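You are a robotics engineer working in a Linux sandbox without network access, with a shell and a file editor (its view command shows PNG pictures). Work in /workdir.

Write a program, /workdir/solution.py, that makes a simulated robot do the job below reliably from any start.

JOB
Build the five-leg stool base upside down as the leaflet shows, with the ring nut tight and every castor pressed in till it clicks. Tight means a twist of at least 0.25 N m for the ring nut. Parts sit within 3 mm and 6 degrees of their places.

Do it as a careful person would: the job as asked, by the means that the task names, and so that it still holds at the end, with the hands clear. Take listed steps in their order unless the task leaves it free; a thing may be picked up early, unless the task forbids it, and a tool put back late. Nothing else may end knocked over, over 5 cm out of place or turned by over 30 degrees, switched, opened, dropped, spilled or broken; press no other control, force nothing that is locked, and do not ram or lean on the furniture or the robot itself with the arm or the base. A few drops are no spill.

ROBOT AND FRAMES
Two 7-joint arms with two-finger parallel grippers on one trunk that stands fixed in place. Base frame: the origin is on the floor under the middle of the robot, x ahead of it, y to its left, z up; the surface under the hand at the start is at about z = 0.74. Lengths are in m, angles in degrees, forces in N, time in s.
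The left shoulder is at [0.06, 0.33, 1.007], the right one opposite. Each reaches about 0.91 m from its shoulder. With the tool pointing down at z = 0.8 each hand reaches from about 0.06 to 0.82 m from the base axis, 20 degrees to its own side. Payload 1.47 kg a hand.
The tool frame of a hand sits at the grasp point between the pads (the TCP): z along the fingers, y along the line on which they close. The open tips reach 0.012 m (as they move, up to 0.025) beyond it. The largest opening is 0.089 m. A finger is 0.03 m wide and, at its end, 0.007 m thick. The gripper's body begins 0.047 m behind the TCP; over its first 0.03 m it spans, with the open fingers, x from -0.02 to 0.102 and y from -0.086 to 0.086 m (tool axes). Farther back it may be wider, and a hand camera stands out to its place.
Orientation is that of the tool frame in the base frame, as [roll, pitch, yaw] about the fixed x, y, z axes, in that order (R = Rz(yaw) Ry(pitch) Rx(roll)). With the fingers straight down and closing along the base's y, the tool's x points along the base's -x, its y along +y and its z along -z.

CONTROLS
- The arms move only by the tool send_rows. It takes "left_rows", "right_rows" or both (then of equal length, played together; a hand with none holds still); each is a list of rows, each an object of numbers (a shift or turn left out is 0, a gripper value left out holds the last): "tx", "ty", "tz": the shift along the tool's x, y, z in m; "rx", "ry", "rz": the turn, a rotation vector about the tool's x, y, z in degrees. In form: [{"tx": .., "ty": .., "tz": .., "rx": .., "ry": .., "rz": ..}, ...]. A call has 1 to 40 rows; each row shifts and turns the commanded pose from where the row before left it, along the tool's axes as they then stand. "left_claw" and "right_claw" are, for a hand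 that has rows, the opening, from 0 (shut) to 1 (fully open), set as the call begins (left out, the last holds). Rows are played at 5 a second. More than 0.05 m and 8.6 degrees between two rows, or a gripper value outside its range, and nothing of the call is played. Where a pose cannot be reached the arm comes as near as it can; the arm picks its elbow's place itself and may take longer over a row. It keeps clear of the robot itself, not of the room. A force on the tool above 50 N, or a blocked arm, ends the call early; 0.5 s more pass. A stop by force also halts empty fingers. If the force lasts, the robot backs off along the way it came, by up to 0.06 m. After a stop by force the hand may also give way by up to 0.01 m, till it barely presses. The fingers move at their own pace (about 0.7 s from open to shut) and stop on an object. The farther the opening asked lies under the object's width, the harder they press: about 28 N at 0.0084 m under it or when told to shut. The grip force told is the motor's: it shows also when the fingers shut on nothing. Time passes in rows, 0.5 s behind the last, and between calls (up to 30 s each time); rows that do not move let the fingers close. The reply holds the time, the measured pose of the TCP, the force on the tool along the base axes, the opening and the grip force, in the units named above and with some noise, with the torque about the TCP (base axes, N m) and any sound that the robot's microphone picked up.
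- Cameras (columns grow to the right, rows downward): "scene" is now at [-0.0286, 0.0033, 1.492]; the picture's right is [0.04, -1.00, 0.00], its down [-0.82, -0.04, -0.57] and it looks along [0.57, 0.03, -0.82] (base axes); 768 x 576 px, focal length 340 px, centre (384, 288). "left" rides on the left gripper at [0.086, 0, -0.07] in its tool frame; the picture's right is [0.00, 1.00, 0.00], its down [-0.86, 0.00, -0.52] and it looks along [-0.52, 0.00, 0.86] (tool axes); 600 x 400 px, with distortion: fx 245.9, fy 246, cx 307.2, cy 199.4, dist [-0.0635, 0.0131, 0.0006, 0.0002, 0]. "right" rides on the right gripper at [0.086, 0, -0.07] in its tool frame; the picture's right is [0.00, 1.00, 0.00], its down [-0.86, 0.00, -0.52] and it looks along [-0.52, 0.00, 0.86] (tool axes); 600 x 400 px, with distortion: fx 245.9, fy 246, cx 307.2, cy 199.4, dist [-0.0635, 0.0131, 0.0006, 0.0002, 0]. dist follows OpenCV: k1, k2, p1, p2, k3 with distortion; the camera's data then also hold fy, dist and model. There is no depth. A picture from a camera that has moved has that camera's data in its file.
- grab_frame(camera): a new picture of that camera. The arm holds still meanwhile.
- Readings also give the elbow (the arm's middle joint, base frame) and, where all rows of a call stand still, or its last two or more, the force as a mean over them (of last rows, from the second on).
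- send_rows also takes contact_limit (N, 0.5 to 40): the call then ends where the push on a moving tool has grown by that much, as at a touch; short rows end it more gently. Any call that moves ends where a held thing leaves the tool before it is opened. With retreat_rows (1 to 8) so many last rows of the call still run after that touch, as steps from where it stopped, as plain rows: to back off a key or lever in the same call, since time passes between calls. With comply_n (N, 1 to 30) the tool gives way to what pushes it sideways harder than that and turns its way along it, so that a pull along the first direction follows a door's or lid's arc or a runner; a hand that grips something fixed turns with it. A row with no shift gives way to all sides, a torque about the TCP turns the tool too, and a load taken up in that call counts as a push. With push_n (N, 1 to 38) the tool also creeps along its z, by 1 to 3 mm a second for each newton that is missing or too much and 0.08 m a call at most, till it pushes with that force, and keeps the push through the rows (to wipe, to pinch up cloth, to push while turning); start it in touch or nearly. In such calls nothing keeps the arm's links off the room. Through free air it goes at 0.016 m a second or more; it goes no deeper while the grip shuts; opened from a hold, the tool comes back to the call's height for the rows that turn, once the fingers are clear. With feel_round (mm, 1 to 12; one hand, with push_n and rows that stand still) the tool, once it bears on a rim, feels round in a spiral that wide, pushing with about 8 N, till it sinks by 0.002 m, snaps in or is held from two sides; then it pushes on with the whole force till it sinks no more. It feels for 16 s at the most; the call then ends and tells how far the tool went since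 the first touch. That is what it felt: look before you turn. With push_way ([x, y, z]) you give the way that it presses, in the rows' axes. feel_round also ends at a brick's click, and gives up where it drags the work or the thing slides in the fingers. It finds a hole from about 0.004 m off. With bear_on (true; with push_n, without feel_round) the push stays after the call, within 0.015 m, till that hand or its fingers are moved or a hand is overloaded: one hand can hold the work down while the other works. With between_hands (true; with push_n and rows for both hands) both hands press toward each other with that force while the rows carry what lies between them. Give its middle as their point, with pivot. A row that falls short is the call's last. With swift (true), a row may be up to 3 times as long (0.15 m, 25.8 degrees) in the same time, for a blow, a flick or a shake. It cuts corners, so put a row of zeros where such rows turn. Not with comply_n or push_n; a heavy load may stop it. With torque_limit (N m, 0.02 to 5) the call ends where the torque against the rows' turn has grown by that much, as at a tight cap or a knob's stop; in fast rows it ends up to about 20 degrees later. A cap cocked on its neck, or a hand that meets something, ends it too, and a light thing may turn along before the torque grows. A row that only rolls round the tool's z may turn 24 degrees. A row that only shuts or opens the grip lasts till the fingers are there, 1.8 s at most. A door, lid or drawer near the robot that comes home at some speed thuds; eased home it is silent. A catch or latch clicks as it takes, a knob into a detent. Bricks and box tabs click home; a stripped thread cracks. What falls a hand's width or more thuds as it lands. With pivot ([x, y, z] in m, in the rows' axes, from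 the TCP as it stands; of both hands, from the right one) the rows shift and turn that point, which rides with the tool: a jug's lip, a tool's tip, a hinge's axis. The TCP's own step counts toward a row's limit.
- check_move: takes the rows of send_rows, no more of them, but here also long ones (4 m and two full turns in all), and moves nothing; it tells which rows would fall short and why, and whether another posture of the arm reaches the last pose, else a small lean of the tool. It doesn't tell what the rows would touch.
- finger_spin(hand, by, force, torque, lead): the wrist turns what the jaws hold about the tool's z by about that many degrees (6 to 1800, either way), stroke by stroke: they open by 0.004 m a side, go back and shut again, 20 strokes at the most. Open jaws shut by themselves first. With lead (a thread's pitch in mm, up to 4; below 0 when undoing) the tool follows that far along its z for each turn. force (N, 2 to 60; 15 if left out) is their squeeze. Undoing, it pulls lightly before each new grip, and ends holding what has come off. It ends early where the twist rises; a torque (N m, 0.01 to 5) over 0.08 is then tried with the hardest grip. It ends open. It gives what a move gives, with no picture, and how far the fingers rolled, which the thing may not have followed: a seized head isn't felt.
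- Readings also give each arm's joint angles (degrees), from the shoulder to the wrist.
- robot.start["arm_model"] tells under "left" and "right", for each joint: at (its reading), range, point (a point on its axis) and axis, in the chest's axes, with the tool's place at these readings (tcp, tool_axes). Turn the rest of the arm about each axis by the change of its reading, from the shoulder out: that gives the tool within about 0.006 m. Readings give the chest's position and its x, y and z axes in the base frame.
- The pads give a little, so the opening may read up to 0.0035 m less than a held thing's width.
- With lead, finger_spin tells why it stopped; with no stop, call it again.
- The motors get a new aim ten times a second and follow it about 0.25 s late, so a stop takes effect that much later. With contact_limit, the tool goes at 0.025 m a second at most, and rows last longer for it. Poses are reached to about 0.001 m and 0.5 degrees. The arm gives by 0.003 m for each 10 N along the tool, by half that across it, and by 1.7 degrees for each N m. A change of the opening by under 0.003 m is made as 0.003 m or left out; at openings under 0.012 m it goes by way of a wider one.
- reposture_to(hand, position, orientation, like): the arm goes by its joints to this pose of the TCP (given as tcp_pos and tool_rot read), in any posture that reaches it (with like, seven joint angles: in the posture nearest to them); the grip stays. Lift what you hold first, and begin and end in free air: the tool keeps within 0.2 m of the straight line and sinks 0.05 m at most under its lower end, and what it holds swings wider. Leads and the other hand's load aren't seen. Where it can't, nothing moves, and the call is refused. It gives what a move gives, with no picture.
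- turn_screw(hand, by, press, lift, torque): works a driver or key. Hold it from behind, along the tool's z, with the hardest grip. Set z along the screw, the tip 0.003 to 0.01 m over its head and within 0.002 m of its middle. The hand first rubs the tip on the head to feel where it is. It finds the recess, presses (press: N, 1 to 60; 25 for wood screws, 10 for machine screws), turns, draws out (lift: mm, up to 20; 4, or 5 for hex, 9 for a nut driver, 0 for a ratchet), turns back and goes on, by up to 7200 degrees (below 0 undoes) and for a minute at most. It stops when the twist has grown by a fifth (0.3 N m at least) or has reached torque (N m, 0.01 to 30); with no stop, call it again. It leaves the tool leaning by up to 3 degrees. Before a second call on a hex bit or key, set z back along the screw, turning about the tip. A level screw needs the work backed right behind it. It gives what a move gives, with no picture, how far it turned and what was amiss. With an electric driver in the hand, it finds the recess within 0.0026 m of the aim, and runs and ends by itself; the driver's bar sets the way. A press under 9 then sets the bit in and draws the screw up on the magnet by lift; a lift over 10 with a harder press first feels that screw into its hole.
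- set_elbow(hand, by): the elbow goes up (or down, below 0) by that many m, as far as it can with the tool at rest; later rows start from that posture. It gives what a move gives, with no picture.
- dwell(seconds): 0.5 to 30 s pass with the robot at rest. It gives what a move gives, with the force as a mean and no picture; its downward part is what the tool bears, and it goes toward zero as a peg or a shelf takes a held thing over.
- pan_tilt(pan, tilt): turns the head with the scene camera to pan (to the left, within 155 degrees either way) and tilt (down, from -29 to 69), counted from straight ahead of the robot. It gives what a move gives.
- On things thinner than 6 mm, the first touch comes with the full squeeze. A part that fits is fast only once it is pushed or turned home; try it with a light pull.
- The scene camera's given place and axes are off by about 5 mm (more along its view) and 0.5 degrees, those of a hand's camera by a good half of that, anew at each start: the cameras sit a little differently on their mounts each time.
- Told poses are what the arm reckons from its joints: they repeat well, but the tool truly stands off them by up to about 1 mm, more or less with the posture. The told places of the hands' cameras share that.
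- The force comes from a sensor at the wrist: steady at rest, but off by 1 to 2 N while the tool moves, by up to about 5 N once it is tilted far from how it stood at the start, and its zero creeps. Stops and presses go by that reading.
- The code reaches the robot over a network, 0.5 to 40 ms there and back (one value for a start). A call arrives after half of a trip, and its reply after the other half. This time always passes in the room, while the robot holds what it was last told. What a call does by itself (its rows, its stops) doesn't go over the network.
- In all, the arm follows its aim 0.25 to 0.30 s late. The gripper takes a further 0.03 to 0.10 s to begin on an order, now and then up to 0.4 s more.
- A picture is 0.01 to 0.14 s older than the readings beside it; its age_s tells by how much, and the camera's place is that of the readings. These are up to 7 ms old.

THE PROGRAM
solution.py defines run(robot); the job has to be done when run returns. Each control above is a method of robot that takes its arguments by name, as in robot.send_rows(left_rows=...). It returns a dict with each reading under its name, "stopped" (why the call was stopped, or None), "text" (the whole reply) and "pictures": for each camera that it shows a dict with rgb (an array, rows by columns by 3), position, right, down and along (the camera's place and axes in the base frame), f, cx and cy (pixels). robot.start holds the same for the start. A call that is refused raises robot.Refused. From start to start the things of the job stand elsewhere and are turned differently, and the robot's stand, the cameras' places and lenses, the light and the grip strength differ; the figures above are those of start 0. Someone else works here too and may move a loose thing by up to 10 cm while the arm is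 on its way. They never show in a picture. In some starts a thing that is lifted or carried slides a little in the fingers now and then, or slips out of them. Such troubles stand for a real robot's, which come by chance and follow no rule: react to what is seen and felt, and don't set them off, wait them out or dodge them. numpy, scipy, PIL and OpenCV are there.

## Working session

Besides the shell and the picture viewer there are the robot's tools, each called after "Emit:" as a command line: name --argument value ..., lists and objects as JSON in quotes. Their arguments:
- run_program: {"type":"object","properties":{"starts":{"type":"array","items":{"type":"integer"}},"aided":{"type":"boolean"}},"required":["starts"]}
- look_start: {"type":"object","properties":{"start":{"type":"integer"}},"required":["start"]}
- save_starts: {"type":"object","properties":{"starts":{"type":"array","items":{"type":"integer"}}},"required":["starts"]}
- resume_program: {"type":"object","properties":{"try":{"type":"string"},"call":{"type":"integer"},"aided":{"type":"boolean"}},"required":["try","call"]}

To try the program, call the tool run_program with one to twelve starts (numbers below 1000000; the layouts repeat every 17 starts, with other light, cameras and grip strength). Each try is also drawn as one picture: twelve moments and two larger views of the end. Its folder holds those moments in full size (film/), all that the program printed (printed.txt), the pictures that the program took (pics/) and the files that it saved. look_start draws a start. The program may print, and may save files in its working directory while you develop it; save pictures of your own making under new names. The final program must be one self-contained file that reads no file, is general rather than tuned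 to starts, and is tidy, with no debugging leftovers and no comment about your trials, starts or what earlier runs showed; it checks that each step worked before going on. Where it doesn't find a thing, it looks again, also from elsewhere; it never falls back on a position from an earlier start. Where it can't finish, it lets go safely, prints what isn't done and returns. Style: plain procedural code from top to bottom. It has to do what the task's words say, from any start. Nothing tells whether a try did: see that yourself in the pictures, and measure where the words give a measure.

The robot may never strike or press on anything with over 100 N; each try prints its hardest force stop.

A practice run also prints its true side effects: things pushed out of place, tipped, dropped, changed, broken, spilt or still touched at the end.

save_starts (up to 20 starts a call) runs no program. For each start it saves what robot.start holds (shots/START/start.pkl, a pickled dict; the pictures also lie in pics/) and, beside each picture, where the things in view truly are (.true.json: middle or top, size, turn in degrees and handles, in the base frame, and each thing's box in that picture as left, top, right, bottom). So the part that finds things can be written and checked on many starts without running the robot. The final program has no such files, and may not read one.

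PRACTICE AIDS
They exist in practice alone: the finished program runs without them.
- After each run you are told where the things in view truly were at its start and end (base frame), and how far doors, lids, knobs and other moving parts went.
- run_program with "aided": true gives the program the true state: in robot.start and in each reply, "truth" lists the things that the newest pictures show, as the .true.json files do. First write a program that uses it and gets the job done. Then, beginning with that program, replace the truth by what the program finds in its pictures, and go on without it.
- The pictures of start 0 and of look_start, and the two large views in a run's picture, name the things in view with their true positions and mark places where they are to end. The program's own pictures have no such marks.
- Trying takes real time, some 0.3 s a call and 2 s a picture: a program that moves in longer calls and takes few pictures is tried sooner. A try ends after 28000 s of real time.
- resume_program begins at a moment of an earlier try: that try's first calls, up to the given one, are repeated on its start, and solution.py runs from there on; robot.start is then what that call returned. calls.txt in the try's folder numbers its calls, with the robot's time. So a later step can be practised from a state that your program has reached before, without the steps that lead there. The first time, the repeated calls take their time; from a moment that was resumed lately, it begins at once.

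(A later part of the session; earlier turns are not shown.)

```bash
cd /workdir; ls; wc -l src/*.py dev_common.py exp1.py exp2.py exp_common.py dv.py
```

```text
__pycache__
armov.py
cal.pkl
dev_common.py
dims.json
dv.py
exp1.py
exp2.py
exp_common.py
kin0.py
mont.py
ortho0.py
pics
runs
shapes_dev.py
shots
solution.py
src
start0
t1.py
t2.py
t_ortho.py
t_room.py
t_shape.py
v
   73 src/a_geometry.py
  158 src/b_arm.py
  114 src/c_shapes.py
   47 src/d_models.py
  191 src/e_sight.py
  147 src/f_motion.py
  105 src/g_grasps.py
   16 src/h_handling.py
   31 dev_common.py
   57 exp1.py
   20 exp2.py
   59 exp_common.py
   43 dv.py
 1061 total
```

```bash
cd /workdir; cat src/a_geometry.py src/b_arm.py src/c_shapes.py
```

```text
import cv2
import numpy as np
from scipy import ndimage
from scipy.spatial.transform import Rotation

HANDS = ("left", "right")
X, Y, Z = np.eye(3)

# What the program knows: the robot's last readings and what it has seen of the room.
ROBOT = {"link": None, "now": None, "arm": {}, "mount": {}, "held": {}}
ROOM = {"table": 0.74, "wall": -0.5, "front": 0.4, "back": 0.75, "boards": [], "parts": []}


class Failed(Exception):
    """A step did not work."""


# ---------------------------------------------------------------- poses

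def pose(rotation=None, place=(0, 0, 0)):
    result = np.eye(4)
    if rotation is not None:
        result[:3, :3] = rotation
    result[:3, 3] = place
    return result


def shift(x=0.0, y=0.0, z=0.0):
    return pose(None, (x, y, z))


def turn(axis, degrees):
    return pose(Rotation.from_rotvec(np.radians(degrees) * np.asarray(axis, float)).as_matrix())


def nudge(six):
    """The pose for a shift and a rotation vector (m, rad)."""
    return pose(Rotation.from_rotvec(six[3:]).as_matrix(), six[:3])


def inverse(frame):
    return np.linalg.inv(frame)


def apply(frame, points):
    """Points carried by one pose or by a stack of poses."""
    return points @ np.swapaxes(frame[..., :3, :3], -1, -2) + frame[..., None, :3, 3]


def unit(vectors):
    return vectors / np.maximum(np.linalg.norm(vectors, axis=-1, keepdims=True), 1e-12)


def length(vectors):
    return np.linalg.norm(vectors, axis=-1)


def angle_between(a, b):
    return np.degrees(np.arccos(np.clip(np.sum(unit(a) * unit(b), -1), -1, 1)))


def turn_between(a, b):
    """Degrees between the orientations of two poses."""
    return np.degrees(Rotation.from_matrix(a[:3, :3].T @ b[:3, :3]).magnitude())


def heading_of(vector):
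    return np.degrees(np.arctan2(vector[1], vector[0]))


def downward(place, heading, pitch=0.0, roll=0.0):
    """A tool pose: fingers down, camera toward heading, then pitched and rolled."""
    return shift(*place) @ turn(Z, heading) @ turn(X, 180) @ turn(Y, pitch) @ turn(X, roll)
# ---------------------------------------------------------------- the arms

FULL_OPENING = 0.0889


def command(name, **arguments):
    """Call the robot and keep its readings."""
    reply = getattr(ROBOT["link"], name)(**arguments)
    if "left_tcp_pos" in reply:
        ROBOT["now"] = reply
    return reply


def reading(hand, name):
    return np.array(ROBOT["now"][hand + "_" + name], float)


def tool(hand):
    rotation = Rotation.from_euler("xyz", reading(hand, "tool_rot"), degrees=True)
    return pose(rotation.as_matrix(), reading(hand, "tcp_pos"))


def joints(hand):
    return np.radians(reading(hand, "joint angles"))


def opening(hand):
    return float(reading(hand, "gripper_width"))


def other(hand):
    return HANDS[hand == "left"]


def learn_arms(start):
    chest = pose(np.array(start["chest axes"]).T, start["chest position"])
    for hand in HANDS:
        model = start["arm_model"][hand]
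        axes = Rotation.from_matrix(np.array(model["tool_axes"]).T).as_matrix()
        ROBOT["arm"][hand] = {
            "at": np.radians(model["at"]),
            "range": np.radians(model["range"]),
            "point": apply(chest, np.array(model["point"])),
            "axis": unit(np.array(model["axis"]) @ chest[:3, :3].T),
            "tool": chest @ pose(axes, model["tcp"]),
            "side": 1 if hand == "right" else -1,
        }


def forward(hand, postures):
    """Tool poses, joint points and joint axes for a stack of postures."""
    arm = ROBOT["arm"][hand]
    chain = np.tile(np.eye(4), (len(postures), 1, 1))
    points, axes = [], []
    for j, (point, axis) in enumerate(zip(arm["point"], arm["axis"])):
        points.append(chain[:, :3, :3] @ point + chain[:, :3, 3])
        axes.append(chain[:, :3, :3] @ axis)
        angle = (postures[:, j] - arm["at"][j])[:, None, None]
        cross = np.cross(np.eye(3), axis)
        step = np.tile(np.eye(4), (len(postures), 1, 1))
        step[:, :3, :3] += np.sin(angle) * cross + (1 - np.cos(angle)) * (cross @ cross)
        step[:, :3, 3] = point - step[:, :3, :3] @ point
        chain = chain @ step
    return chain @ arm["tool"], np.stack(points, 1), np.stack(axes, 1)


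def settle_joints(hand, targets, postures, rounds=25):
    """Bring postures to the target tool poses with the third joint kept as it is."""
    for _ in range(rounds):
        tools, points, axes = forward(hand, postures)
        miss = Rotation.from_matrix(targets[:, :3, :3] @ tools[:, :3, :3].transpose(0, 2, 1))
        error = np.hstack([targets[:, :3, 3] - tools[:, :3, 3], 0.3 * miss.as_rotvec()])
        rates = np.concatenate([np.cross(axes, tools[:, None, :3, 3] - points), 0.3 * axes], 2)
        rates[:, 2] = 0
        normal = rates.transpose(0, 2, 1) @ rates + 1e-4 * np.eye(6)
        step = (rates @ np.linalg.solve(normal, error[..., None]))[..., 0]
        postures = postures + step / np.maximum(1, np.abs(step).max(1, keepdims=True) / 0.5)
        postures[:, 3] = np.clip(postures[:, 3], 0.4, np.pi)
    postures[:, ::2] = (postures[:, ::2] + np.pi) % (2 * np.pi) - np.pi
    return postures, length(error) < 1e-3


def arm_balls(hand, postures):
    """Balls that cover the arm from the shoulder to the hand: centres and radii."""
    tools, points, axes = forward(hand, postures)
    axes = axes * ROBOT["arm"][hand]["side"]
    shoulder, elbow, wrist = points[:, 0], points[:, 3], points[:, 4]
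    tcp, out, along = tools[:, :3, 3], tools[:, :3, 0], tools[:, :3, 2]
    balls = [
        (shoulder + 0.075 * axes[:, 1], 0.06),
        (shoulder + 0.06 * axes[:, 1] + 0.1 * axes[:, 2], 0.06),
        (shoulder + 0.19 * axes[:, 2], 0.055),
        (elbow, 0.06),
        (elbow - 0.075 * axes[:, 3], 0.055),
        (wrist - 0.25 * axes[:, 4] - 0.05 * axes[:, 3], 0.055),
        (wrist - 0.17 * axes[:, 4], 0.05),
        (wrist - 0.08 * axes[:, 4] - 0.015 * axes[:, 5], 0.055),
        (wrist - 0.02 * axes[:, 5], 0.055),
        (wrist + 0.02 * axes[:, 5], 0.05),
        (tcp - 0.255 * along, 0.05),
        (tcp - 0.19 * along, 0.048),
        (tcp - 0.125 * along, 0.052),
        (tcp - 0.07 * along + 0.08 * out, 0.03),
    ]
    return np.stack([ball[0] for ball in balls], 1), np.array([ball[1] for ball in balls])


def room_gap(points):
    """Distance of points from the table, the wall and the leaflet."""
    x, y, z = np.moveaxis(points, -1, 0)
    leaflet = np.maximum.reduce([ROOM["back"] - x, z - ROOM["table"] - 0.27, y - 0.33, -0.26 - y])
    return np.minimum.reduce([z - ROOM["table"], y - ROOM["wall"], leaflet])


def arm_gap(hand, postures, beside=None):
    """Least distance of the arm from the room and, given its posture, from the other arm."""
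    centres, radii = arm_balls(hand, postures)
    gap = (room_gap(centres) - radii).min(1)
    if beside is not None:
        others, sizes = arm_balls(other(hand), beside[None])
        between = length(centres[:, :, None] - others) - radii[:, None] - sizes
        gap = np.minimum(gap, between.min((1, 2)) - 0.01)
    return gap


def strain(hand, postures, beside=None):
    """How awkward postures are: near a joint's end, stretched, folded or close to the room."""
    low, high = ROBOT["arm"][hand]["range"].T
    spare = np.degrees(np.minimum(postures - low, high - postures)).min(1)
    angles = np.degrees(postures)
    gap = arm_gap(hand, postures, beside)
    cost = (np.maximum(0, 35 - spare) / 20) ** 2
    cost += (np.maximum(0, 55 - angles[:, 3]) / 20) ** 2
    cost += (np.maximum(0, 25 - np.abs(angles[:, 5])) / 25) ** 2
    cost += (np.maximum(0, 0.06 - gap) / 0.03) ** 2
    cost += (angles[:, 2] / 70) ** 2 + (angles[:, 4] / 150) ** 2
    return np.where((spare > 9) & (gap > 0.015) & (angles[:, 3] > 33), cost, np.inf)


def postures_for(hand, targets, beside=None, near=None):
    """The easiest posture for each target tool pose, and its strain (inf: out of reach)."""
    arm = ROBOT["arm"][hand]
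    seeds = np.radians([[0, 10, swing, 90, roll, 70, 0] for swing, roll in
                        ((0, 0), (0, 85), (0, -85), (35, 0), (-35, 0), (70, 0), (-70, 0))])
    count = len(targets)
    targets = np.repeat(targets, len(seeds), 0)
    postures = np.tile(seeds, (count, 1))
    wrist = targets[:, :3, 3] - 0.247 * targets[:, :3, 2] - arm["point"][0]
    postures[:, 0] = arm["side"] * np.arctan2(wrist[:, 1], wrist[:, 0]) - 0.7 * postures[:, 2]
    rest = forward(hand, postures)[0][:, :3, :3].transpose(0, 2, 1) @ targets[:, :3, :3]
    postures[:, 6] = arm["side"] * np.arctan2(rest[:, 1, 0] - rest[:, 0, 1], rest[:, 0, 0] + rest[:, 1, 1])
    postures, reached = settle_joints(hand, targets, postures)
    cost = np.where(reached, strain(hand, postures, beside), np.inf)
    if near is not None:
        cost += np.abs(postures - near).max(1) / 4
    cost = cost.reshape(count, -1)
    best = cost.argmin(1)
    return postures.reshape(count, -1, 7)[np.arange(count), best], cost[np.arange(count), best]
# ---------------------------------------------------------------- solid models (sizes in mm)

def drum(paint, radius, low, high, bore=0.0, top=None, arc=(0, 360), at=np.eye(4)):
    """A round piece about z, tapering to the radius top; a piece without paint is a cut."""
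    top = radius if top is None else top

    def holds(p):
        rho = np.hypot(p[..., 0], p[..., 1])
        outer = radius + (top - radius) * (p[..., 2] - low) / (high - low)
        inside = (p[..., 2] > low) & (p[..., 2] < high) & (rho < outer) & (rho >= bore)
        if arc[1] - arc[0] < 360:
            inside &= (np.degrees(np.arctan2(p[..., 1], p[..., 0])) - arc[0]) % 360 < arc[1] - arc[0]
        return inside

    def rim(r, z, degrees):
        angle = np.radians(degrees)
        return np.stack([r * np.cos(angle), r * np.sin(angle), z + 0 * angle], -1)

    curves = []
    for r, z in ((radius, low), (top, high), (bore, low), (bore, high)):
        if r > 0:
            count = int((arc[1] - arc[0]) / 360 * (16 + 2.2 * r)) + 1
            degrees = arc[0] + (arc[1] - arc[0]) * (np.arange(count) + 0.5) / count
            curves.append((rim(r, z, degrees), rim(1, 0, degrees + 90)))
    if arc[1] - arc[0] < 360:
        curves += [line(rim(r, low, end), rim(r, high, end)) for r in (radius, bore) for end in arc]
    return {"paint": paint, "at": at, "holds": holds, "curves": curves, "side": (radius, top, low, high)}


def brick(paint, start, end, half, low, high, half_end=None, high_end=None, at=np.eye(4)):
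    """A block along x that may narrow and slope toward its end."""
    half_end = half if half_end is None else half_end
    high_end = high if high_end is None else high_end

    def holds(p):
        share = (p[..., 0] - start) / (end - start)
        return ((share > 0) & (share < 1) & (np.abs(p[..., 1]) < half + (half_end - half) * share)
                & (p[..., 2] > low) & (p[..., 2] < high + (high_end - high) * share))

    faces = [np.array([[x, -y, low], [x, y, low], [x, y, z], [x, -y, z]], float)
             for x, y, z in ((start, half, high), (end, half_end, high_end))]
    curves = [line(faces[0][k], faces[1][k]) for k in range(4)]
    curves += [line(face[k], face[k - 1]) for face in faces for k in range(4)]
    return {"paint": paint, "at": at, "holds": holds, "curves": curves, "side": None}


def line(a, b):
    count = int(np.sqrt(length(b - a)) * 1.3 + 0.37) + 1
    share = (np.arange(count)[:, None] + 0.7) / (count + 0.4)
    return a + (b - a) * share, np.tile(unit(b - a), (count, 1))


def paint_at(pieces, points):
    """For each point the index of the piece that it lies in, or -1."""
    result = np.full(points.shape[:-1], -1, np.int8)
    for index, piece in enumerate(pieces):
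        local = (points - piece["at"][:3, 3].astype(points.dtype)) @ piece["at"][:3, :3].astype(points.dtype)
        result[piece["holds"](local)] = index if piece["paint"] else -1
    return result


def build(pieces):
    """A model in metres: its sharp edges, round sides, distance field and surface points."""
    points = np.vstack([apply(p["at"], curve[0]) for p in pieces for curve in p["curves"]])
    tangents = np.vstack([curve[1] @ p["at"][:3, :3].T for p in pieces for curve in p["curves"]])
    across = unit(np.cross(tangents, [0.21, 0.37, 0.9]))
    angle = np.radians(np.arange(0, 360, 15))[:, None, None]
    around = np.cos(angle) * across + np.sin(angle) * np.cross(tangents, across)
    free = paint_at(pieces, points + 0.25 * around) < 0
    sharp = (free.mean(0) > 0.57) & (free.mean(0) < 0.92)
    outward = unit((around * free[..., None]).sum(0))

    corner = np.floor(points.min(0)) - 3.5
    cells = np.indices(np.ceil(points.max(0) + 4 - corner).astype(int), np.float32)
    index = paint_at(pieces, np.moveaxis(cells, 0, -1) + corner.astype(np.float32))
    solid = index >= 0
    field = np.where(solid, 0.5 - ndimage.distance_transform_edt(solid),
                     ndimage.distance_transform_edt(~solid) - 0.5).astype(np.float32)
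    skin = np.argwhere(field == -0.5)
    skin = skin[np.random.default_rng(0).permutation(len(skin))]
    slope = np.gradient(ndimage.gaussian_filter(field, 1.2))
    normals = unit(np.stack([axis[tuple(skin.T)] for axis in slope], 1))
    spread = np.sort(np.unique(skin // 4, axis=0, return_index=True)[1])
    return {
        "edges": points[sharp] / 1000, "tangents": tangents[sharp], "outward": outward[sharp],
        "sides": [(p["at"], *p["side"]) for p in pieces if p["side"] and p["paint"]],
        "corner": corner / 1000, "field": field / 1000,
        "skin": (skin + corner + 0.5 * normals)[spread] / 1000, "normals": normals[spread],
        "paints": np.array([pieces[k]["paint"] for k in index[tuple(skin[spread].T)]]),
    }


def distance_to(model, points):
    """Signed distance of points (in the model's frame) from its surface."""
    cells = (points - model["corner"]) * 1000
    inner = np.clip(cells, 0, np.array(model["field"].shape) - 1)
    near = model["field"][tuple(np.moveaxis(np.rint(inner).astype(int), -1, 0))]
    return near + length(cells - inner) / 1000


def outline(model, eye):
    """All edges of a model and the horizons of its round sides as seen from eye."""
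    points, tangents, outward = [model["edges"]], [model["tangents"]], [model["outward"]]
    for at, radius, top, low, high in model["sides"]:
        local = (eye * 1000 - at[:3, 3]) @ at[:3, :3]
        level = radius + (top - radius) * (local[2] - low) / (high - low)
        swing = np.arccos(np.clip(level / max(np.hypot(local[0], local[1]), 1e-6), -1, 1))
        for angle in np.arctan2(local[1], local[0]) + np.array([swing, -swing]):
            ray = np.array([np.cos(angle), np.sin(angle), 0])
            along, direction = line(radius * ray + low * Z, top * ray + high * Z)
            points.append(apply(at, along) / 1000)
            tangents.append(direction @ at[:3, :3].T)
            outward.append(np.tile(at[:3, :3] @ ray, (len(along), 1)))
    return np.vstack(points), np.vstack(tangents), np.vstack(outward)
```

```bash
cd /workdir; cat src/d_models.py src/e_sight.py
```

```text
def hub_pieces():
    pieces = [drum("metal", 62, 0, 46), drum("metal", 19.4, 46, 73.8, 13.85),
              drum("metal", 19.4, 73.8, 75.7, 13.85, top=17.2)]
    for k in range(5):
        at = turn(Z, 72 * k)
        pieces += [brick(None, 34.15, 46.4, 13.15, 7.8, 46, at=at), brick(None, 45, 63, 7.27, 7.8, 46, at=at),
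                   brick(None, 60, 61.57, 7.27, 7.8, 46, at=at)]
    return pieces


def leg_pieces():
    return [brick("black", 0, 10.6, 12.43, 9, 45.8), brick("black", 9.6, 29.8, 6.5, 7.8, 45.8),
            brick("black", 28.8, 194, 17.9, 0, 45.3, 12.95, 25.3),
            drum("black", 14.95, 0, 39.8, at=shift(202.4)), drum(None, 8.33, 8, 39.8, at=shift(202.4))]


def castor_pieces():
    axle = shift(19.2, 0, 59) @ turn(X, 90)
    pieces = [drum("steel", 3.5, 0, 2.6, top=5.48), drum("steel", 5.48, 2.6, 27.6),
              drum("black", 10.6, 26.45, 52), drum(None, 26, -23.45, 23.45, at=axle),
              drum("black", 28.65, -23.45, 23.45, 26, arc=(170.2, 311.5), at=axle),
              drum("black", 20, -6, 6, at=axle)]
    for at in (axle, axle @ turn(X, 180)):
        pieces += [drum("tyre", 23.9, 4.85, 14, top=25, at=at), drum("tyre", 25, 14, 23.1, top=23.9, at=at),
                   drum("black", 18.9, 22.1, 23.9, at=at)]
    return pieces


def tray_pieces():
    pieces = [brick("wood", -210.4, 210.4, 130.3, 0, 12), brick("wood", -196.4, 168.8, 14.2, 11, 40, at=shift(0, -88)),
              drum("wood", 15.6, 11, 18.3, at=shift(-80, 69))]
    for k in range(5):
        pieces += [drum(None, 5.7, 12, 40, at=shift(84 * k - 182, -88)),
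                   drum("wood", 4.2, 11, 22.6, at=shift(84 * k - 168, -17.6))]
    return pieces


MODELS = {
    "hub": build(hub_pieces()),
    "leg": build(leg_pieces()),
    "plate": build([drum("brass", 57.5, 0, 4.1, 19.85), drum("brass", 26, 3, 16, 19.85)]),
    "nut": build([drum("orange", 27.7, 0, 18, 19.6)]),
    "insert": build([drum("white", 7.9, 0, 26.4, 5.8), drum("white", 11.6, 25.4, 31.1, 5.8)]),
    "castor": build(castor_pieces()),
    "tray": build(tray_pieces()),
    "board": build([brick("wood", -210, 210, 125, 0, 12)]),
}
# ---------------------------------------------------------------- pictures

def tip_reach(width):
    """How far the fingertips stand beyond the TCP at this opening."""
    return np.sqrt(0.055 ** 2 - (0.0355 - (FULL_OPENING - width) / 2) ** 2) - 0.030


def hand_boxes(width):
    """Boxes (middles and half sizes, tool frame) that cover the fingers, the body and the camera."""
    half, tip = width / 2, tip_reach(width)
    spans = []
    for side in (1, -1):
        for x, inner, outer, back, front in ((0.015, half, half + 0.007, tip - 0.022, tip),
                                             (0.015, half, half + 0.012, tip - 0.047, tip - 0.022),
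                                             (0.016, half, half + 0.04, tip - 0.075, tip - 0.047),
                                             (0.018, 0.02, 0.055 + half / 2, -0.1, tip - 0.075)):
            spans.append([(-x, x), sorted((side * inner, side * outer)), (back, front)])
    spans.append([(-0.022, 0.022), (-0.03, 0.03), (-0.09, -0.047)])
    spans.append([(-0.04, 0.04), (-0.05, 0.05), (-0.17, -0.077)])
    spans.append([(0.062, 0.104), (-0.02, 0.02), (-0.11, -0.047)])
    spans = np.array(spans)
    return spans.mean(2), (spans[..., 1] - spans[..., 0]) / 2


def camera_of(view):
    """The camera's true pose: the told one, put right by what was learnt of its mount."""
    return view["told"] @ ROBOT["mount"][view["camera"]]


def make_view(camera, picture):
    axes = np.array([picture["right"], picture["down"], picture["along"]]).T
    told = pose(Rotation.from_matrix(axes).as_matrix(), picture["position"])
    rgb = cv2.GaussianBlur(picture["rgb"].astype(np.float32), (0, 0), 0.7)
    slopes = [cv2.Sobel(rgb, cv2.CV_32F, dx, 1 - dx, scale=1 / 8) for dx in (1, 0)]
    return {
        "camera": camera, "told": told, "rgb": rgb, "slopes": slopes,
        "grain": float(np.median(np.abs(slopes[0]))) + 0.25,
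        "focus": np.array([picture["f"], picture.get("fy", picture["f"])]),
        "centre": np.array([picture["cx"], picture["cy"]]) + PIXEL_SHIFT,
        "lens": picture.get("dist", np.zeros(5)),
        "hands": {hand: (tool(hand), opening(hand), joints(hand)) for hand in HANDS},
    }


PIXEL_SHIFT = np.array([-0.5, 0.55])


def pixels(view, points):
    """Where points, given in the camera's frame, show in its picture."""
    depth = np.maximum(points[..., 2], 1e-3)
    x, y = np.clip(points[..., 0] / depth, -2, 2), np.clip(points[..., 1] / depth, -2, 2)
    k1, k2, p1, p2, k3 = view["lens"]
    r2 = x * x + y * y
    gain = 1 + r2 * (k1 + r2 * (k2 + r2 * k3))
    bent = np.stack([x * gain + 2 * p1 * x * y + p2 * (r2 + 2 * x * x),
                     y * gain + p1 * (r2 + 2 * y * y) + 2 * p2 * x * y], -1)
    return bent * view["focus"] + view["centre"]


def in_picture(view, spots, margin=3):
    rows, columns = view["rgb"].shape[:2]
    return ((spots > margin) & (spots < np.array([columns, rows]) - 1 - margin)).all(-1)


def sample(image, spots):
    """The image's values at a two-dimensional array of pixel places."""
    return cv2.remap(image, spots.astype(np.float32), None, cv2.INTER_LINEAR, borderMode=cv2.BORDER_REPLICATE)


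def behind_hands(view, points, margin=0.0015):
    """Which points (base frame) are hidden from the camera by a hand or an arm."""
    eye = camera_of(view)[:3, 3]
    hidden = np.zeros(len(points), bool)
    for hand, (frame, width, posture) in view["hands"].items():
        middles, halves = hand_boxes(width)
        if hand == view["camera"]:
            middles, halves = middles[:-1], halves[:-1]
        else:
            centres, radii = arm_balls(hand, posture[None])
            rays = points - eye
            share = np.clip((centres[0] - eye) @ rays.T / (rays * rays).sum(1), 0, 1)
            hidden |= (length(eye + share[..., None] * rays - centres[0][:, None]) < radii[:, None] + 0.01).any(0)
        start = apply(inverse(frame), eye[None])
        rays = apply(inverse(frame), points) - start + 1e-9
        ends = [(middles[:, None] + side * (halves[:, None] + margin) - start) / rays for side in (1, -1)]
        enter, leave = np.minimum(*ends).max(2), np.maximum(*ends).min(2)
        hidden |= ((enter < leave) & (enter < 1) & (leave > 0)).any(0)
    return hidden


RAY_STEPS = np.concatenate([np.arange(0.001, 0.012, 0.0012), np.geomspace(0.013, 0.16, 26)])[:, None, None]


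def behind_parts(eye, points, parts):
    """Which points (base frame) are hidden from eye by these parts."""
    hidden = np.zeros(len(points), bool)
    if len(points):
        trail = points + RAY_STEPS * unit(eye - points)
        low, high = trail.min((0, 1)), trail.max((0, 1))
        for part in parts:
            model = MODELS[part["kind"]]
            skin = apply(part["pose"], model["skin"][:80])
            if (skin.max(0) > low - 0.01).all() and (skin.min(0) < high + 0.01).all():
                hidden |= (distance_to(model, apply(inverse(part["pose"]), trail)) < 0).any(0)
    return hidden


def seen_edges(view, kind, seen_at, others):
    """The visible edge points (part's frame) of a part that stands at seen_at in the camera's frame."""
    camera = camera_of(view)
    model, frame = MODELS[kind], camera @ seen_at
    points, tangents, outward = outline(model, inverse(seen_at)[:3, 3])
    local = apply(seen_at, points)
    keep = in_picture(view, pixels(view, local)) & (local[:, 2] > 0.03)
    keep &= np.abs(np.sum(unit(local) * (tangents @ seen_at[:3, :3].T), 1)) < 0.94
    keep &= distance_to(model, points) < 0.0012
    lifted = apply(frame, points + 0.0009 * outward)
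    keep[keep] = ~behind_hands(view, apply(frame, points[keep]))
    keep[keep] = ~behind_parts(camera[:3, 3], lifted[keep], [{"kind": kind, "pose": frame}, *others])
    return points[keep], tangents[keep], keep


def find_edges(view, spots, normals, reach):
    """Along each normal: where the picture has edges (pixels from the spot) and how clear they are."""
    step = 0.5 if reach < 6 else 1.0
    offsets = np.arange(-reach - step, reach + 1.5 * step, step)
    sideways = normals[:, ::-1] * [1, -1]
    trail = spots[:, None] + offsets[:, None] * normals[:, None]
    dx, dy = (sum(sample(slope, trail + aside * sideways[:, None]) for aside in (-1.3, 0, 1.3)) / 3
              for slope in view["slopes"])
    across = length(dx * normals[:, None, None, 0] + dy * normals[:, None, None, 1]) / np.sqrt(3)
    along = length(dx * sideways[:, None, None, 0] + dy * sideways[:, None, None, 1]) / np.sqrt(3)
    before, here, after = across[:, :-2], across[:, 1:-1], across[:, 2:]
    peak = (here > before) & (here >= after)
    places = offsets[1:-1] + step * 0.5 * (after - before) / np.maximum(2 * here - before - after, 1e-6) * peak
    clear = np.maximum(0, here - 1.2 * along[:, 1:-1] - 1.3 * view["grain"])
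    return places, peak * clear / (clear + 2.5)


def align(sightings, place, spread, reaches=(8, 4, 2.5)):
    """Fit models' edges to pictures.

    A sighting is (view, kind, parts that may hide it); place(values) gives, for each sighting, the
    part's pose in the camera's frame; spread is how far each value is expected to be from zero.
    Returns the values, the share of edge points that the pictures bear out, and their number.
    """
    spread = np.array(spread, float)
    values = np.zeros(len(spread))
    for reach in reaches:
        poses = place(values)
        trials = [place(values + 1e-5 * change) for change in np.eye(len(values))]
        rates, places, clear = [], [], []
        for k, (view, kind, others) in enumerate(sightings):
            points, tangents, _ = seen_edges(view, kind, poses[k], others)
            if len(points) == 0:
                continue
            spots = pixels(view, apply(poses[k], points))
            normals = unit(pixels(view, apply(poses[k], points + 1e-4 * tangents)) - spots)[:, ::-1] * [1, -1]
            moved = pixels(view, apply(np.array([trial[k] for trial in trials]), points))
            rates.append(((moved - spots) * normals).sum(2).T / 1e-5)
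            found = find_edges(view, spots, normals, reach)
            places.append(found[0])
            clear.append(found[1])
        if not rates:
            return values, 0.0, 0
        rates, places, clear = np.vstack(rates) * spread, np.vstack(places), np.vstack(clear)
        change = np.zeros(len(values))
        for blur in np.geomspace(reach / 2, max(0.6, reach / 8), 10):
            pull = clear * np.exp(-0.5 * ((places - (rates @ change)[:, None]) / blur) ** 2)
            total = pull.sum(1)
            weight = total / (total + 0.2)
            goal = (pull * places).sum(1) / (total + 1e-9)
            weighted = rates.T * weight / 2.0
            change = np.linalg.solve(weighted @ rates + np.eye(len(values)), weighted @ goal - values / spread)
        values = values + change * spread
    return values, float(weight.mean()), len(weight)


def refit(part, views, spread, reaches=(8, 4, 2.5), others=(), axes=None):
    """One part's pose fitted to pictures; spread is in mm and degrees, along axes or the base's."""
    middle = pose(axes, middle_of(part))
    cameras = [inverse(camera_of(view)) @ middle for view in views]
    rest = inverse(middle) @ part["pose"]
    sightings = [(view, part["kind"], others) for view in views]
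    spread = np.array(spread) * ([0.001] * 3 + [np.pi / 180] * 3)
    values, share, count = align(sightings, lambda v: cameras @ (nudge(v) @ rest), spread, reaches)
    return {"kind": part["kind"], "pose": middle @ nudge(values) @ rest, "share": share, "count": count}


def middle_of(part):
    return apply(part["pose"], MODELS[part["kind"]]["skin"].mean(0)[None])[0]
```

```bash
cd /workdir; cat src/f_motion.py src/g_grasps.py src/h_handling.py
```

```text
# ---------------------------------------------------------------- moving

def hand_points(width):
    """Points on the outside of a hand at this opening (tool frame)."""
    points = []
    for middle, half in zip(*hand_boxes(width)):
        spacing = 0.009 if middle[2] > -0.05 else 0.016
        axes = [np.linspace(-1, 1, int(2 * size / spacing) + 2) for size in half]
        grid = np.stack(np.meshgrid(*axes), -1).reshape(-1, 3)
        points.append(middle + half * grid[np.abs(grid).max(1) == 1])
    return np.vstack(points)


def things_but(*parts):
    """Everything that lies on the table, without these parts and what the hands hold."""
    return [thing for thing in ROOM["parts"]
            if thing["state"] != "held" and not any(thing is part for part in parts)]


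def gap_to(things, points, most=0.04):
    """Distance of points from these things, up to most."""
    gap = np.full(points.shape[:-1], most)
    low = points[..., 2] < ROOM["table"] + 0.14 + most
    spots, nearest = points[low], gap[low]
    for thing in things:
        model = MODELS[thing["kind"]]
        body = apply(thing["pose"], model["skin"][::5])
        near = ((spots > body.min(0) - most - 0.005) & (spots < body.max(0) + most + 0.005)).all(1)
        nearest[near] = np.minimum(nearest[near], distance_to(model, apply(inverse(thing["pose"]), spots[near])))
    gap[low] = nearest
    return gap


def clearance(frames, points, things):
    """For each pose, how near these points of it come to the room or to things."""
    result = []
    for first in range(0, len(frames), 200):
        placed = apply(frames[first:first + 200], points)
        result.append(np.minimum(room_gap(placed), gap_to(things, placed)).min(1))
    return np.concatenate(result)


def rows_between(start, end, step):
    """Rows that carry the tool from one pose to another along a straight line."""
    way = inverse(start) @ end
    spin = Rotation.from_matrix(way[:3, :3]).as_rotvec()
    count = int(max(length(way[:3, 3]) / step, np.degrees(length(spin)) / 8)) + 1
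    rows = []
    for k in range(count):
        move = Rotation.from_rotvec(-spin * k / count).apply(way[:3, 3])
        values = np.concatenate([move, np.degrees(spin)]) / count
        rows.append(dict(zip(("tx", "ty", "tz", "rx", "ry", "rz"), values.tolist())))
    return rows


def play(hand, rows, width=None, **options):
    """Play rows; returns why they were stopped, or None."""
    if width is not None:
        options[hand + "_claw"] = float(np.clip(width / FULL_OPENING, 0, 1))
    return command("send_rows", **{hand + "_rows": rows}, **options)["stopped"]


def glide(hand, target, step=0.025, still=1, **options):
    return play(hand, rows_between(tool(hand), target, step) + [{}] * still, **options)


def set_opening(hand, width):
    play(hand, [{}] * 3, width)


def route_is_clear(hand, stops):
    """Whether the arm, the hand and its load stay clear on a way through these postures."""
    postures = np.vstack([np.linspace(a, b, int(np.abs(b - a).max() / 0.06) + 6) for a, b in zip(stops, stops[1:])])
    points = hand_points(opening(hand))
    if hand in ROBOT["held"]:
        part = ROBOT["held"][hand]
        points = np.vstack([points, apply(part["in_hand"], MODELS[part["kind"]]["skin"][::3])])
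    tools = forward(hand, postures)[0]
    gaps = (arm_gap(hand, postures, joints(other(hand))), clearance(tools, points, things_but()))
    return all(gap.min() > min(0.02, gap[0] - 0.004, gap[-1] - 0.004) for gap in gaps)


def rest_pose(hand):
    if hand == "left":
        return downward((0.42, 0.52, 1.06), 10)
    return downward((0.46, ROOM["wall"] + 0.22, 1.06), 0)


def raised(hand, frame, height):
    """The pose lifted to this height and drawn toward the hand's resting place."""
    inward = rest_pose(hand)[:3, 3] - frame[:3, 3]
    return shift(*(0.2 * inward[:2]), max(0.0, height - frame[2, 3])) @ frame


def travel(hand, target):
    """Bring the tool to a pose through free air, in an easy posture."""
    here = joints(hand)
    frames = [target, raised(hand, tool(hand), 0.99), raised(hand, target, 0.99), rest_pose(hand),
              shift(*(rest_pose(hand)[:3, 3] - tool(hand)[:3, 3])) @ tool(hand)]
    postures, costs = postures_for(hand, np.array(frames), joints(other(hand)), here)
    for route in ([0], [1, 0], [2, 0], [1, 2, 0], [3, 0], [4, 0], [1, 3, 0], [4, 3, 0], [1, 3, 2, 0]):
        if np.isfinite(costs[route]).all() and route_is_clear(hand, [here, *postures[route]]):
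            for k in route:
                swing(hand, frames[k], postures[k])
            return
    raise Failed(f"no free way for the {hand} arm")


def swing(hand, target, posture):
    """Go by the joints; a way that the robot turns down is split in two."""
    stops = [(target, posture)]
    while stops:
        frame, like = stops[-1]
        angles = Rotation.from_matrix(frame[:3, :3]).as_euler("xyz", degrees=True)
        try:
            reply = command("reposture_to", hand=hand, position=frame[:3, 3].tolist(),
                            orientation=angles.tolist(), like=np.degrees(like).tolist())
        except ROBOT["link"].Refused as refusal:
            if np.abs(like - joints(hand)).max() < 0.3:
                raise Failed(f"the {hand} arm cannot get there: {refusal}") from None
            halfway = (like + joints(hand)) / 2
            stops.append((forward(hand, halfway[None])[0][0], halfway))
            continue
        if reply["stopped"]:
            raise Failed(f"the {hand} arm was stopped: {reply['stopped']}")
        stops.pop()


def park(hand):
    if length(tool(hand)[:3, 3] - rest_pose(hand)[:3, 3]) > 0.02:
        travel(hand, rest_pose(hand))


def look(camera):
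    """A new picture, taken once the arm has come to rest."""
    if camera in HANDS:
        play(camera, [{}])
    return make_view(camera, command("grab_frame", camera=camera)["pictures"][camera])


def viewpoint(target, distance, heading, pitch=0.0):
    """The tool pose whose camera has the target in the middle of its picture."""
    frame = downward((0, 0, 0), heading, pitch)
    return shift(*(target - apply(frame @ CAMERA_ON_TOOL, distance * Z[None])[0])) @ frame


CAMERA_ON_TOOL = shift(0.0863, 0, -0.0707) @ turn(Y, -31.14) @ turn(Z, 90)
# ---------------------------------------------------------------- choosing grasps

ROUND = range(0, 360, 15)


def pinch(frame, width, depth, cost, aside=0.0, fits=True):
    """A grasp whose pads close on the origin of frame, with the tips depth beyond it.

    With fits the part can be fitted from this grasp; without, only be carried and set down.
    """
    return {"pose": frame @ shift(aside, 0, depth - tip_reach(width)), "width": width, "cost": cost, "fits": fits}


def leg_grasps():
    grasps = []
    for x in (0.072, 0.1, 0.13, 0.16):
        width, top = 0.0375 - 0.06 * x, 0.0488 - 0.121 * x
        for heading in (180, 0):
            for pitch in (-15, 0, 15, 30, 45):
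                fits = x < 0.08 and heading == 180 and 0 <= pitch <= 30
                frame = downward((x, 0, top - (0.012 if x < 0.11 else 0.008)), heading, pitch)
                grasps.append(pinch(frame, width, 0.011, (abs(x - 0.085) / 0.06) ** 2, fits=fits))
    return grasps


def insert_grasps():
    grasps = [pinch(downward((0, 0, 0.0283), heading, pitch), 0.0232, 0.007, abs(pitch) / 60)
              for heading in ROUND for pitch in (-15, 0, 15, 30)]
    return grasps + [pinch(downward((0, 0, 0.0283), heading, pitch), 0.0232, 0.005, 1.5, aside)
                     for heading in ROUND for pitch in (-55, -45, -35, 45, 60, 70, 80) for aside in (-0.007, 0.007)]


def castor_grasps():
    grasps = []
    for heading in (180, 0):
        for pitch in range(-105, 106, 15):
            frame = downward((0.014, 0, 0.059), heading, pitch)
            grasps.append(pinch(frame, 0.047, 0.012, abs(pitch) / 60 + (1.0 if heading == 0 else 0.0)))
            frame = downward((0.0175, 0, 0.059), heading + 90, pitch)
            grasps.append(pinch(frame, 0.0545, 0.012, 1.5 + abs(pitch) / 60))
    return grasps


GRASPS = {
    "hub": [pinch(downward((0, 0, 0.064), heading, pitch), 0.0385, 0.011, abs(pitch) / 60)
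            for heading in ROUND for pitch in (0, 15, 30)],
    "leg": leg_grasps(),
    "plate": [pinch(downward((0, 0, 0.012), heading, pitch), 0.052, 0.0058 - pitch / 4000, pitch / 20)
              for heading in ROUND for pitch in (0, 10, 20)],
    "nut": [pinch(downward((0, 0, 0.01), heading, pitch), 0.055, 0.0062 - pitch / 4000, pitch / 20)
            for heading in ROUND for pitch in (0, 10, 20)],
    "insert": insert_grasps(),
    "castor": castor_grasps(),
}


def effort(hand, tools, width, things):
    """How hard it is for a hand, a little wider than width, to come to each tool pose."""
    _, first, back = np.unique(tools.reshape(-1, 16).round(4) + 0.0, axis=0, return_index=True, return_inverse=True)
    tools = tools.reshape(-1, 4, 4)[first]
    lean = angle_between(tools[:, :3, 2], -Z)
    cost = np.where(lean < 82, (lean / 45) ** 2, np.inf)
    points = hand_points(width + 0.008)
    for backed, need in ((0.0, 0.001), (0.025, 0.003), (0.05, 0.005)):
        live = np.isfinite(cost)
        if live.any():
            gap = clearance(tools[live] @ shift(z=-backed), points, things)
            cost[live] += np.where(gap > need, (np.maximum(0, need + 0.006 - gap) / 0.005) ** 2, np.inf)
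    live = np.isfinite(cost)
    if live.any():
        cost[live] += postures_for(hand, tools[live])[1]
    return cost[back.ravel()]


def efforts(hand, frames, grasps, things):
    """The effort of holding a part at each of these poses (rows) with each grasp (columns)."""
    result = np.full((len(frames), len(grasps)), np.inf)
    widths = np.array([grasp["width"] for grasp in grasps])
    poses = np.array([grasp["pose"] for grasp in grasps])
    for width in np.unique(widths):
        tools = frames[:, None] @ poses[widths == width]
        result[:, widths == width] = effort(hand, tools, width, things).reshape(len(frames), -1)
    return result


def spun(frame):
    """A pose and the ones that it becomes when turned about its own z."""
    return np.array([frame @ turn(Z, angle) for angle in ROUND])


def plan_carry(part, goals, hands, limit):
    """The easiest (effort, hand, grasp) that takes a part straight to one of the goals."""
    best, things = (np.inf, None, None), things_but(part)
    for most in (0.6, 9):
        grasps = [grasp for grasp in GRASPS[part["kind"]] if grasp["fits"] and grasp["cost"] < most]
        for hand in hands:
            cost = efforts(hand, part["pose"][None], grasps, things)[0] + [grasp["cost"] for grasp in grasps]
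            live = np.flatnonzero(np.isfinite(cost))
            if len(live):
                total = cost[live] + efforts(hand, goals, [grasps[k] for k in live], things).min(0)
                if total.min() < best[0]:
                    best = (total.min(), hand, grasps[live[total.argmin()]])
            if best[0] < limit:
                return best
    return best
# ---------------------------------------------------------------- taking and holding parts

def see(part, views, spread=(2, 2, 1, 1, 1, 2)):
    """Put a part's pose right from fresh pictures; returns how well they bear it out."""
    fit = refit(part, views, spread, (12, 6, 3, 2.5), things_but(part) + list(ROBOT["held"].values()))
    part["pose"] = fit["pose"]
    return fit["share"]


def see_held(hand, view):
    part, frame = ROBOT["held"][hand], tool(hand)
    part["pose"] = frame @ part["in_hand"]
    fit = refit(part, [view], (2, 1, 1.5, 1.5, 3, 1.5), (12, 6, 3, 2.5), axes=frame[:3, :3])
    part["pose"] = fit["pose"]
    part["in_hand"] = inverse(frame) @ fit["pose"]
    return fit["share"]
```

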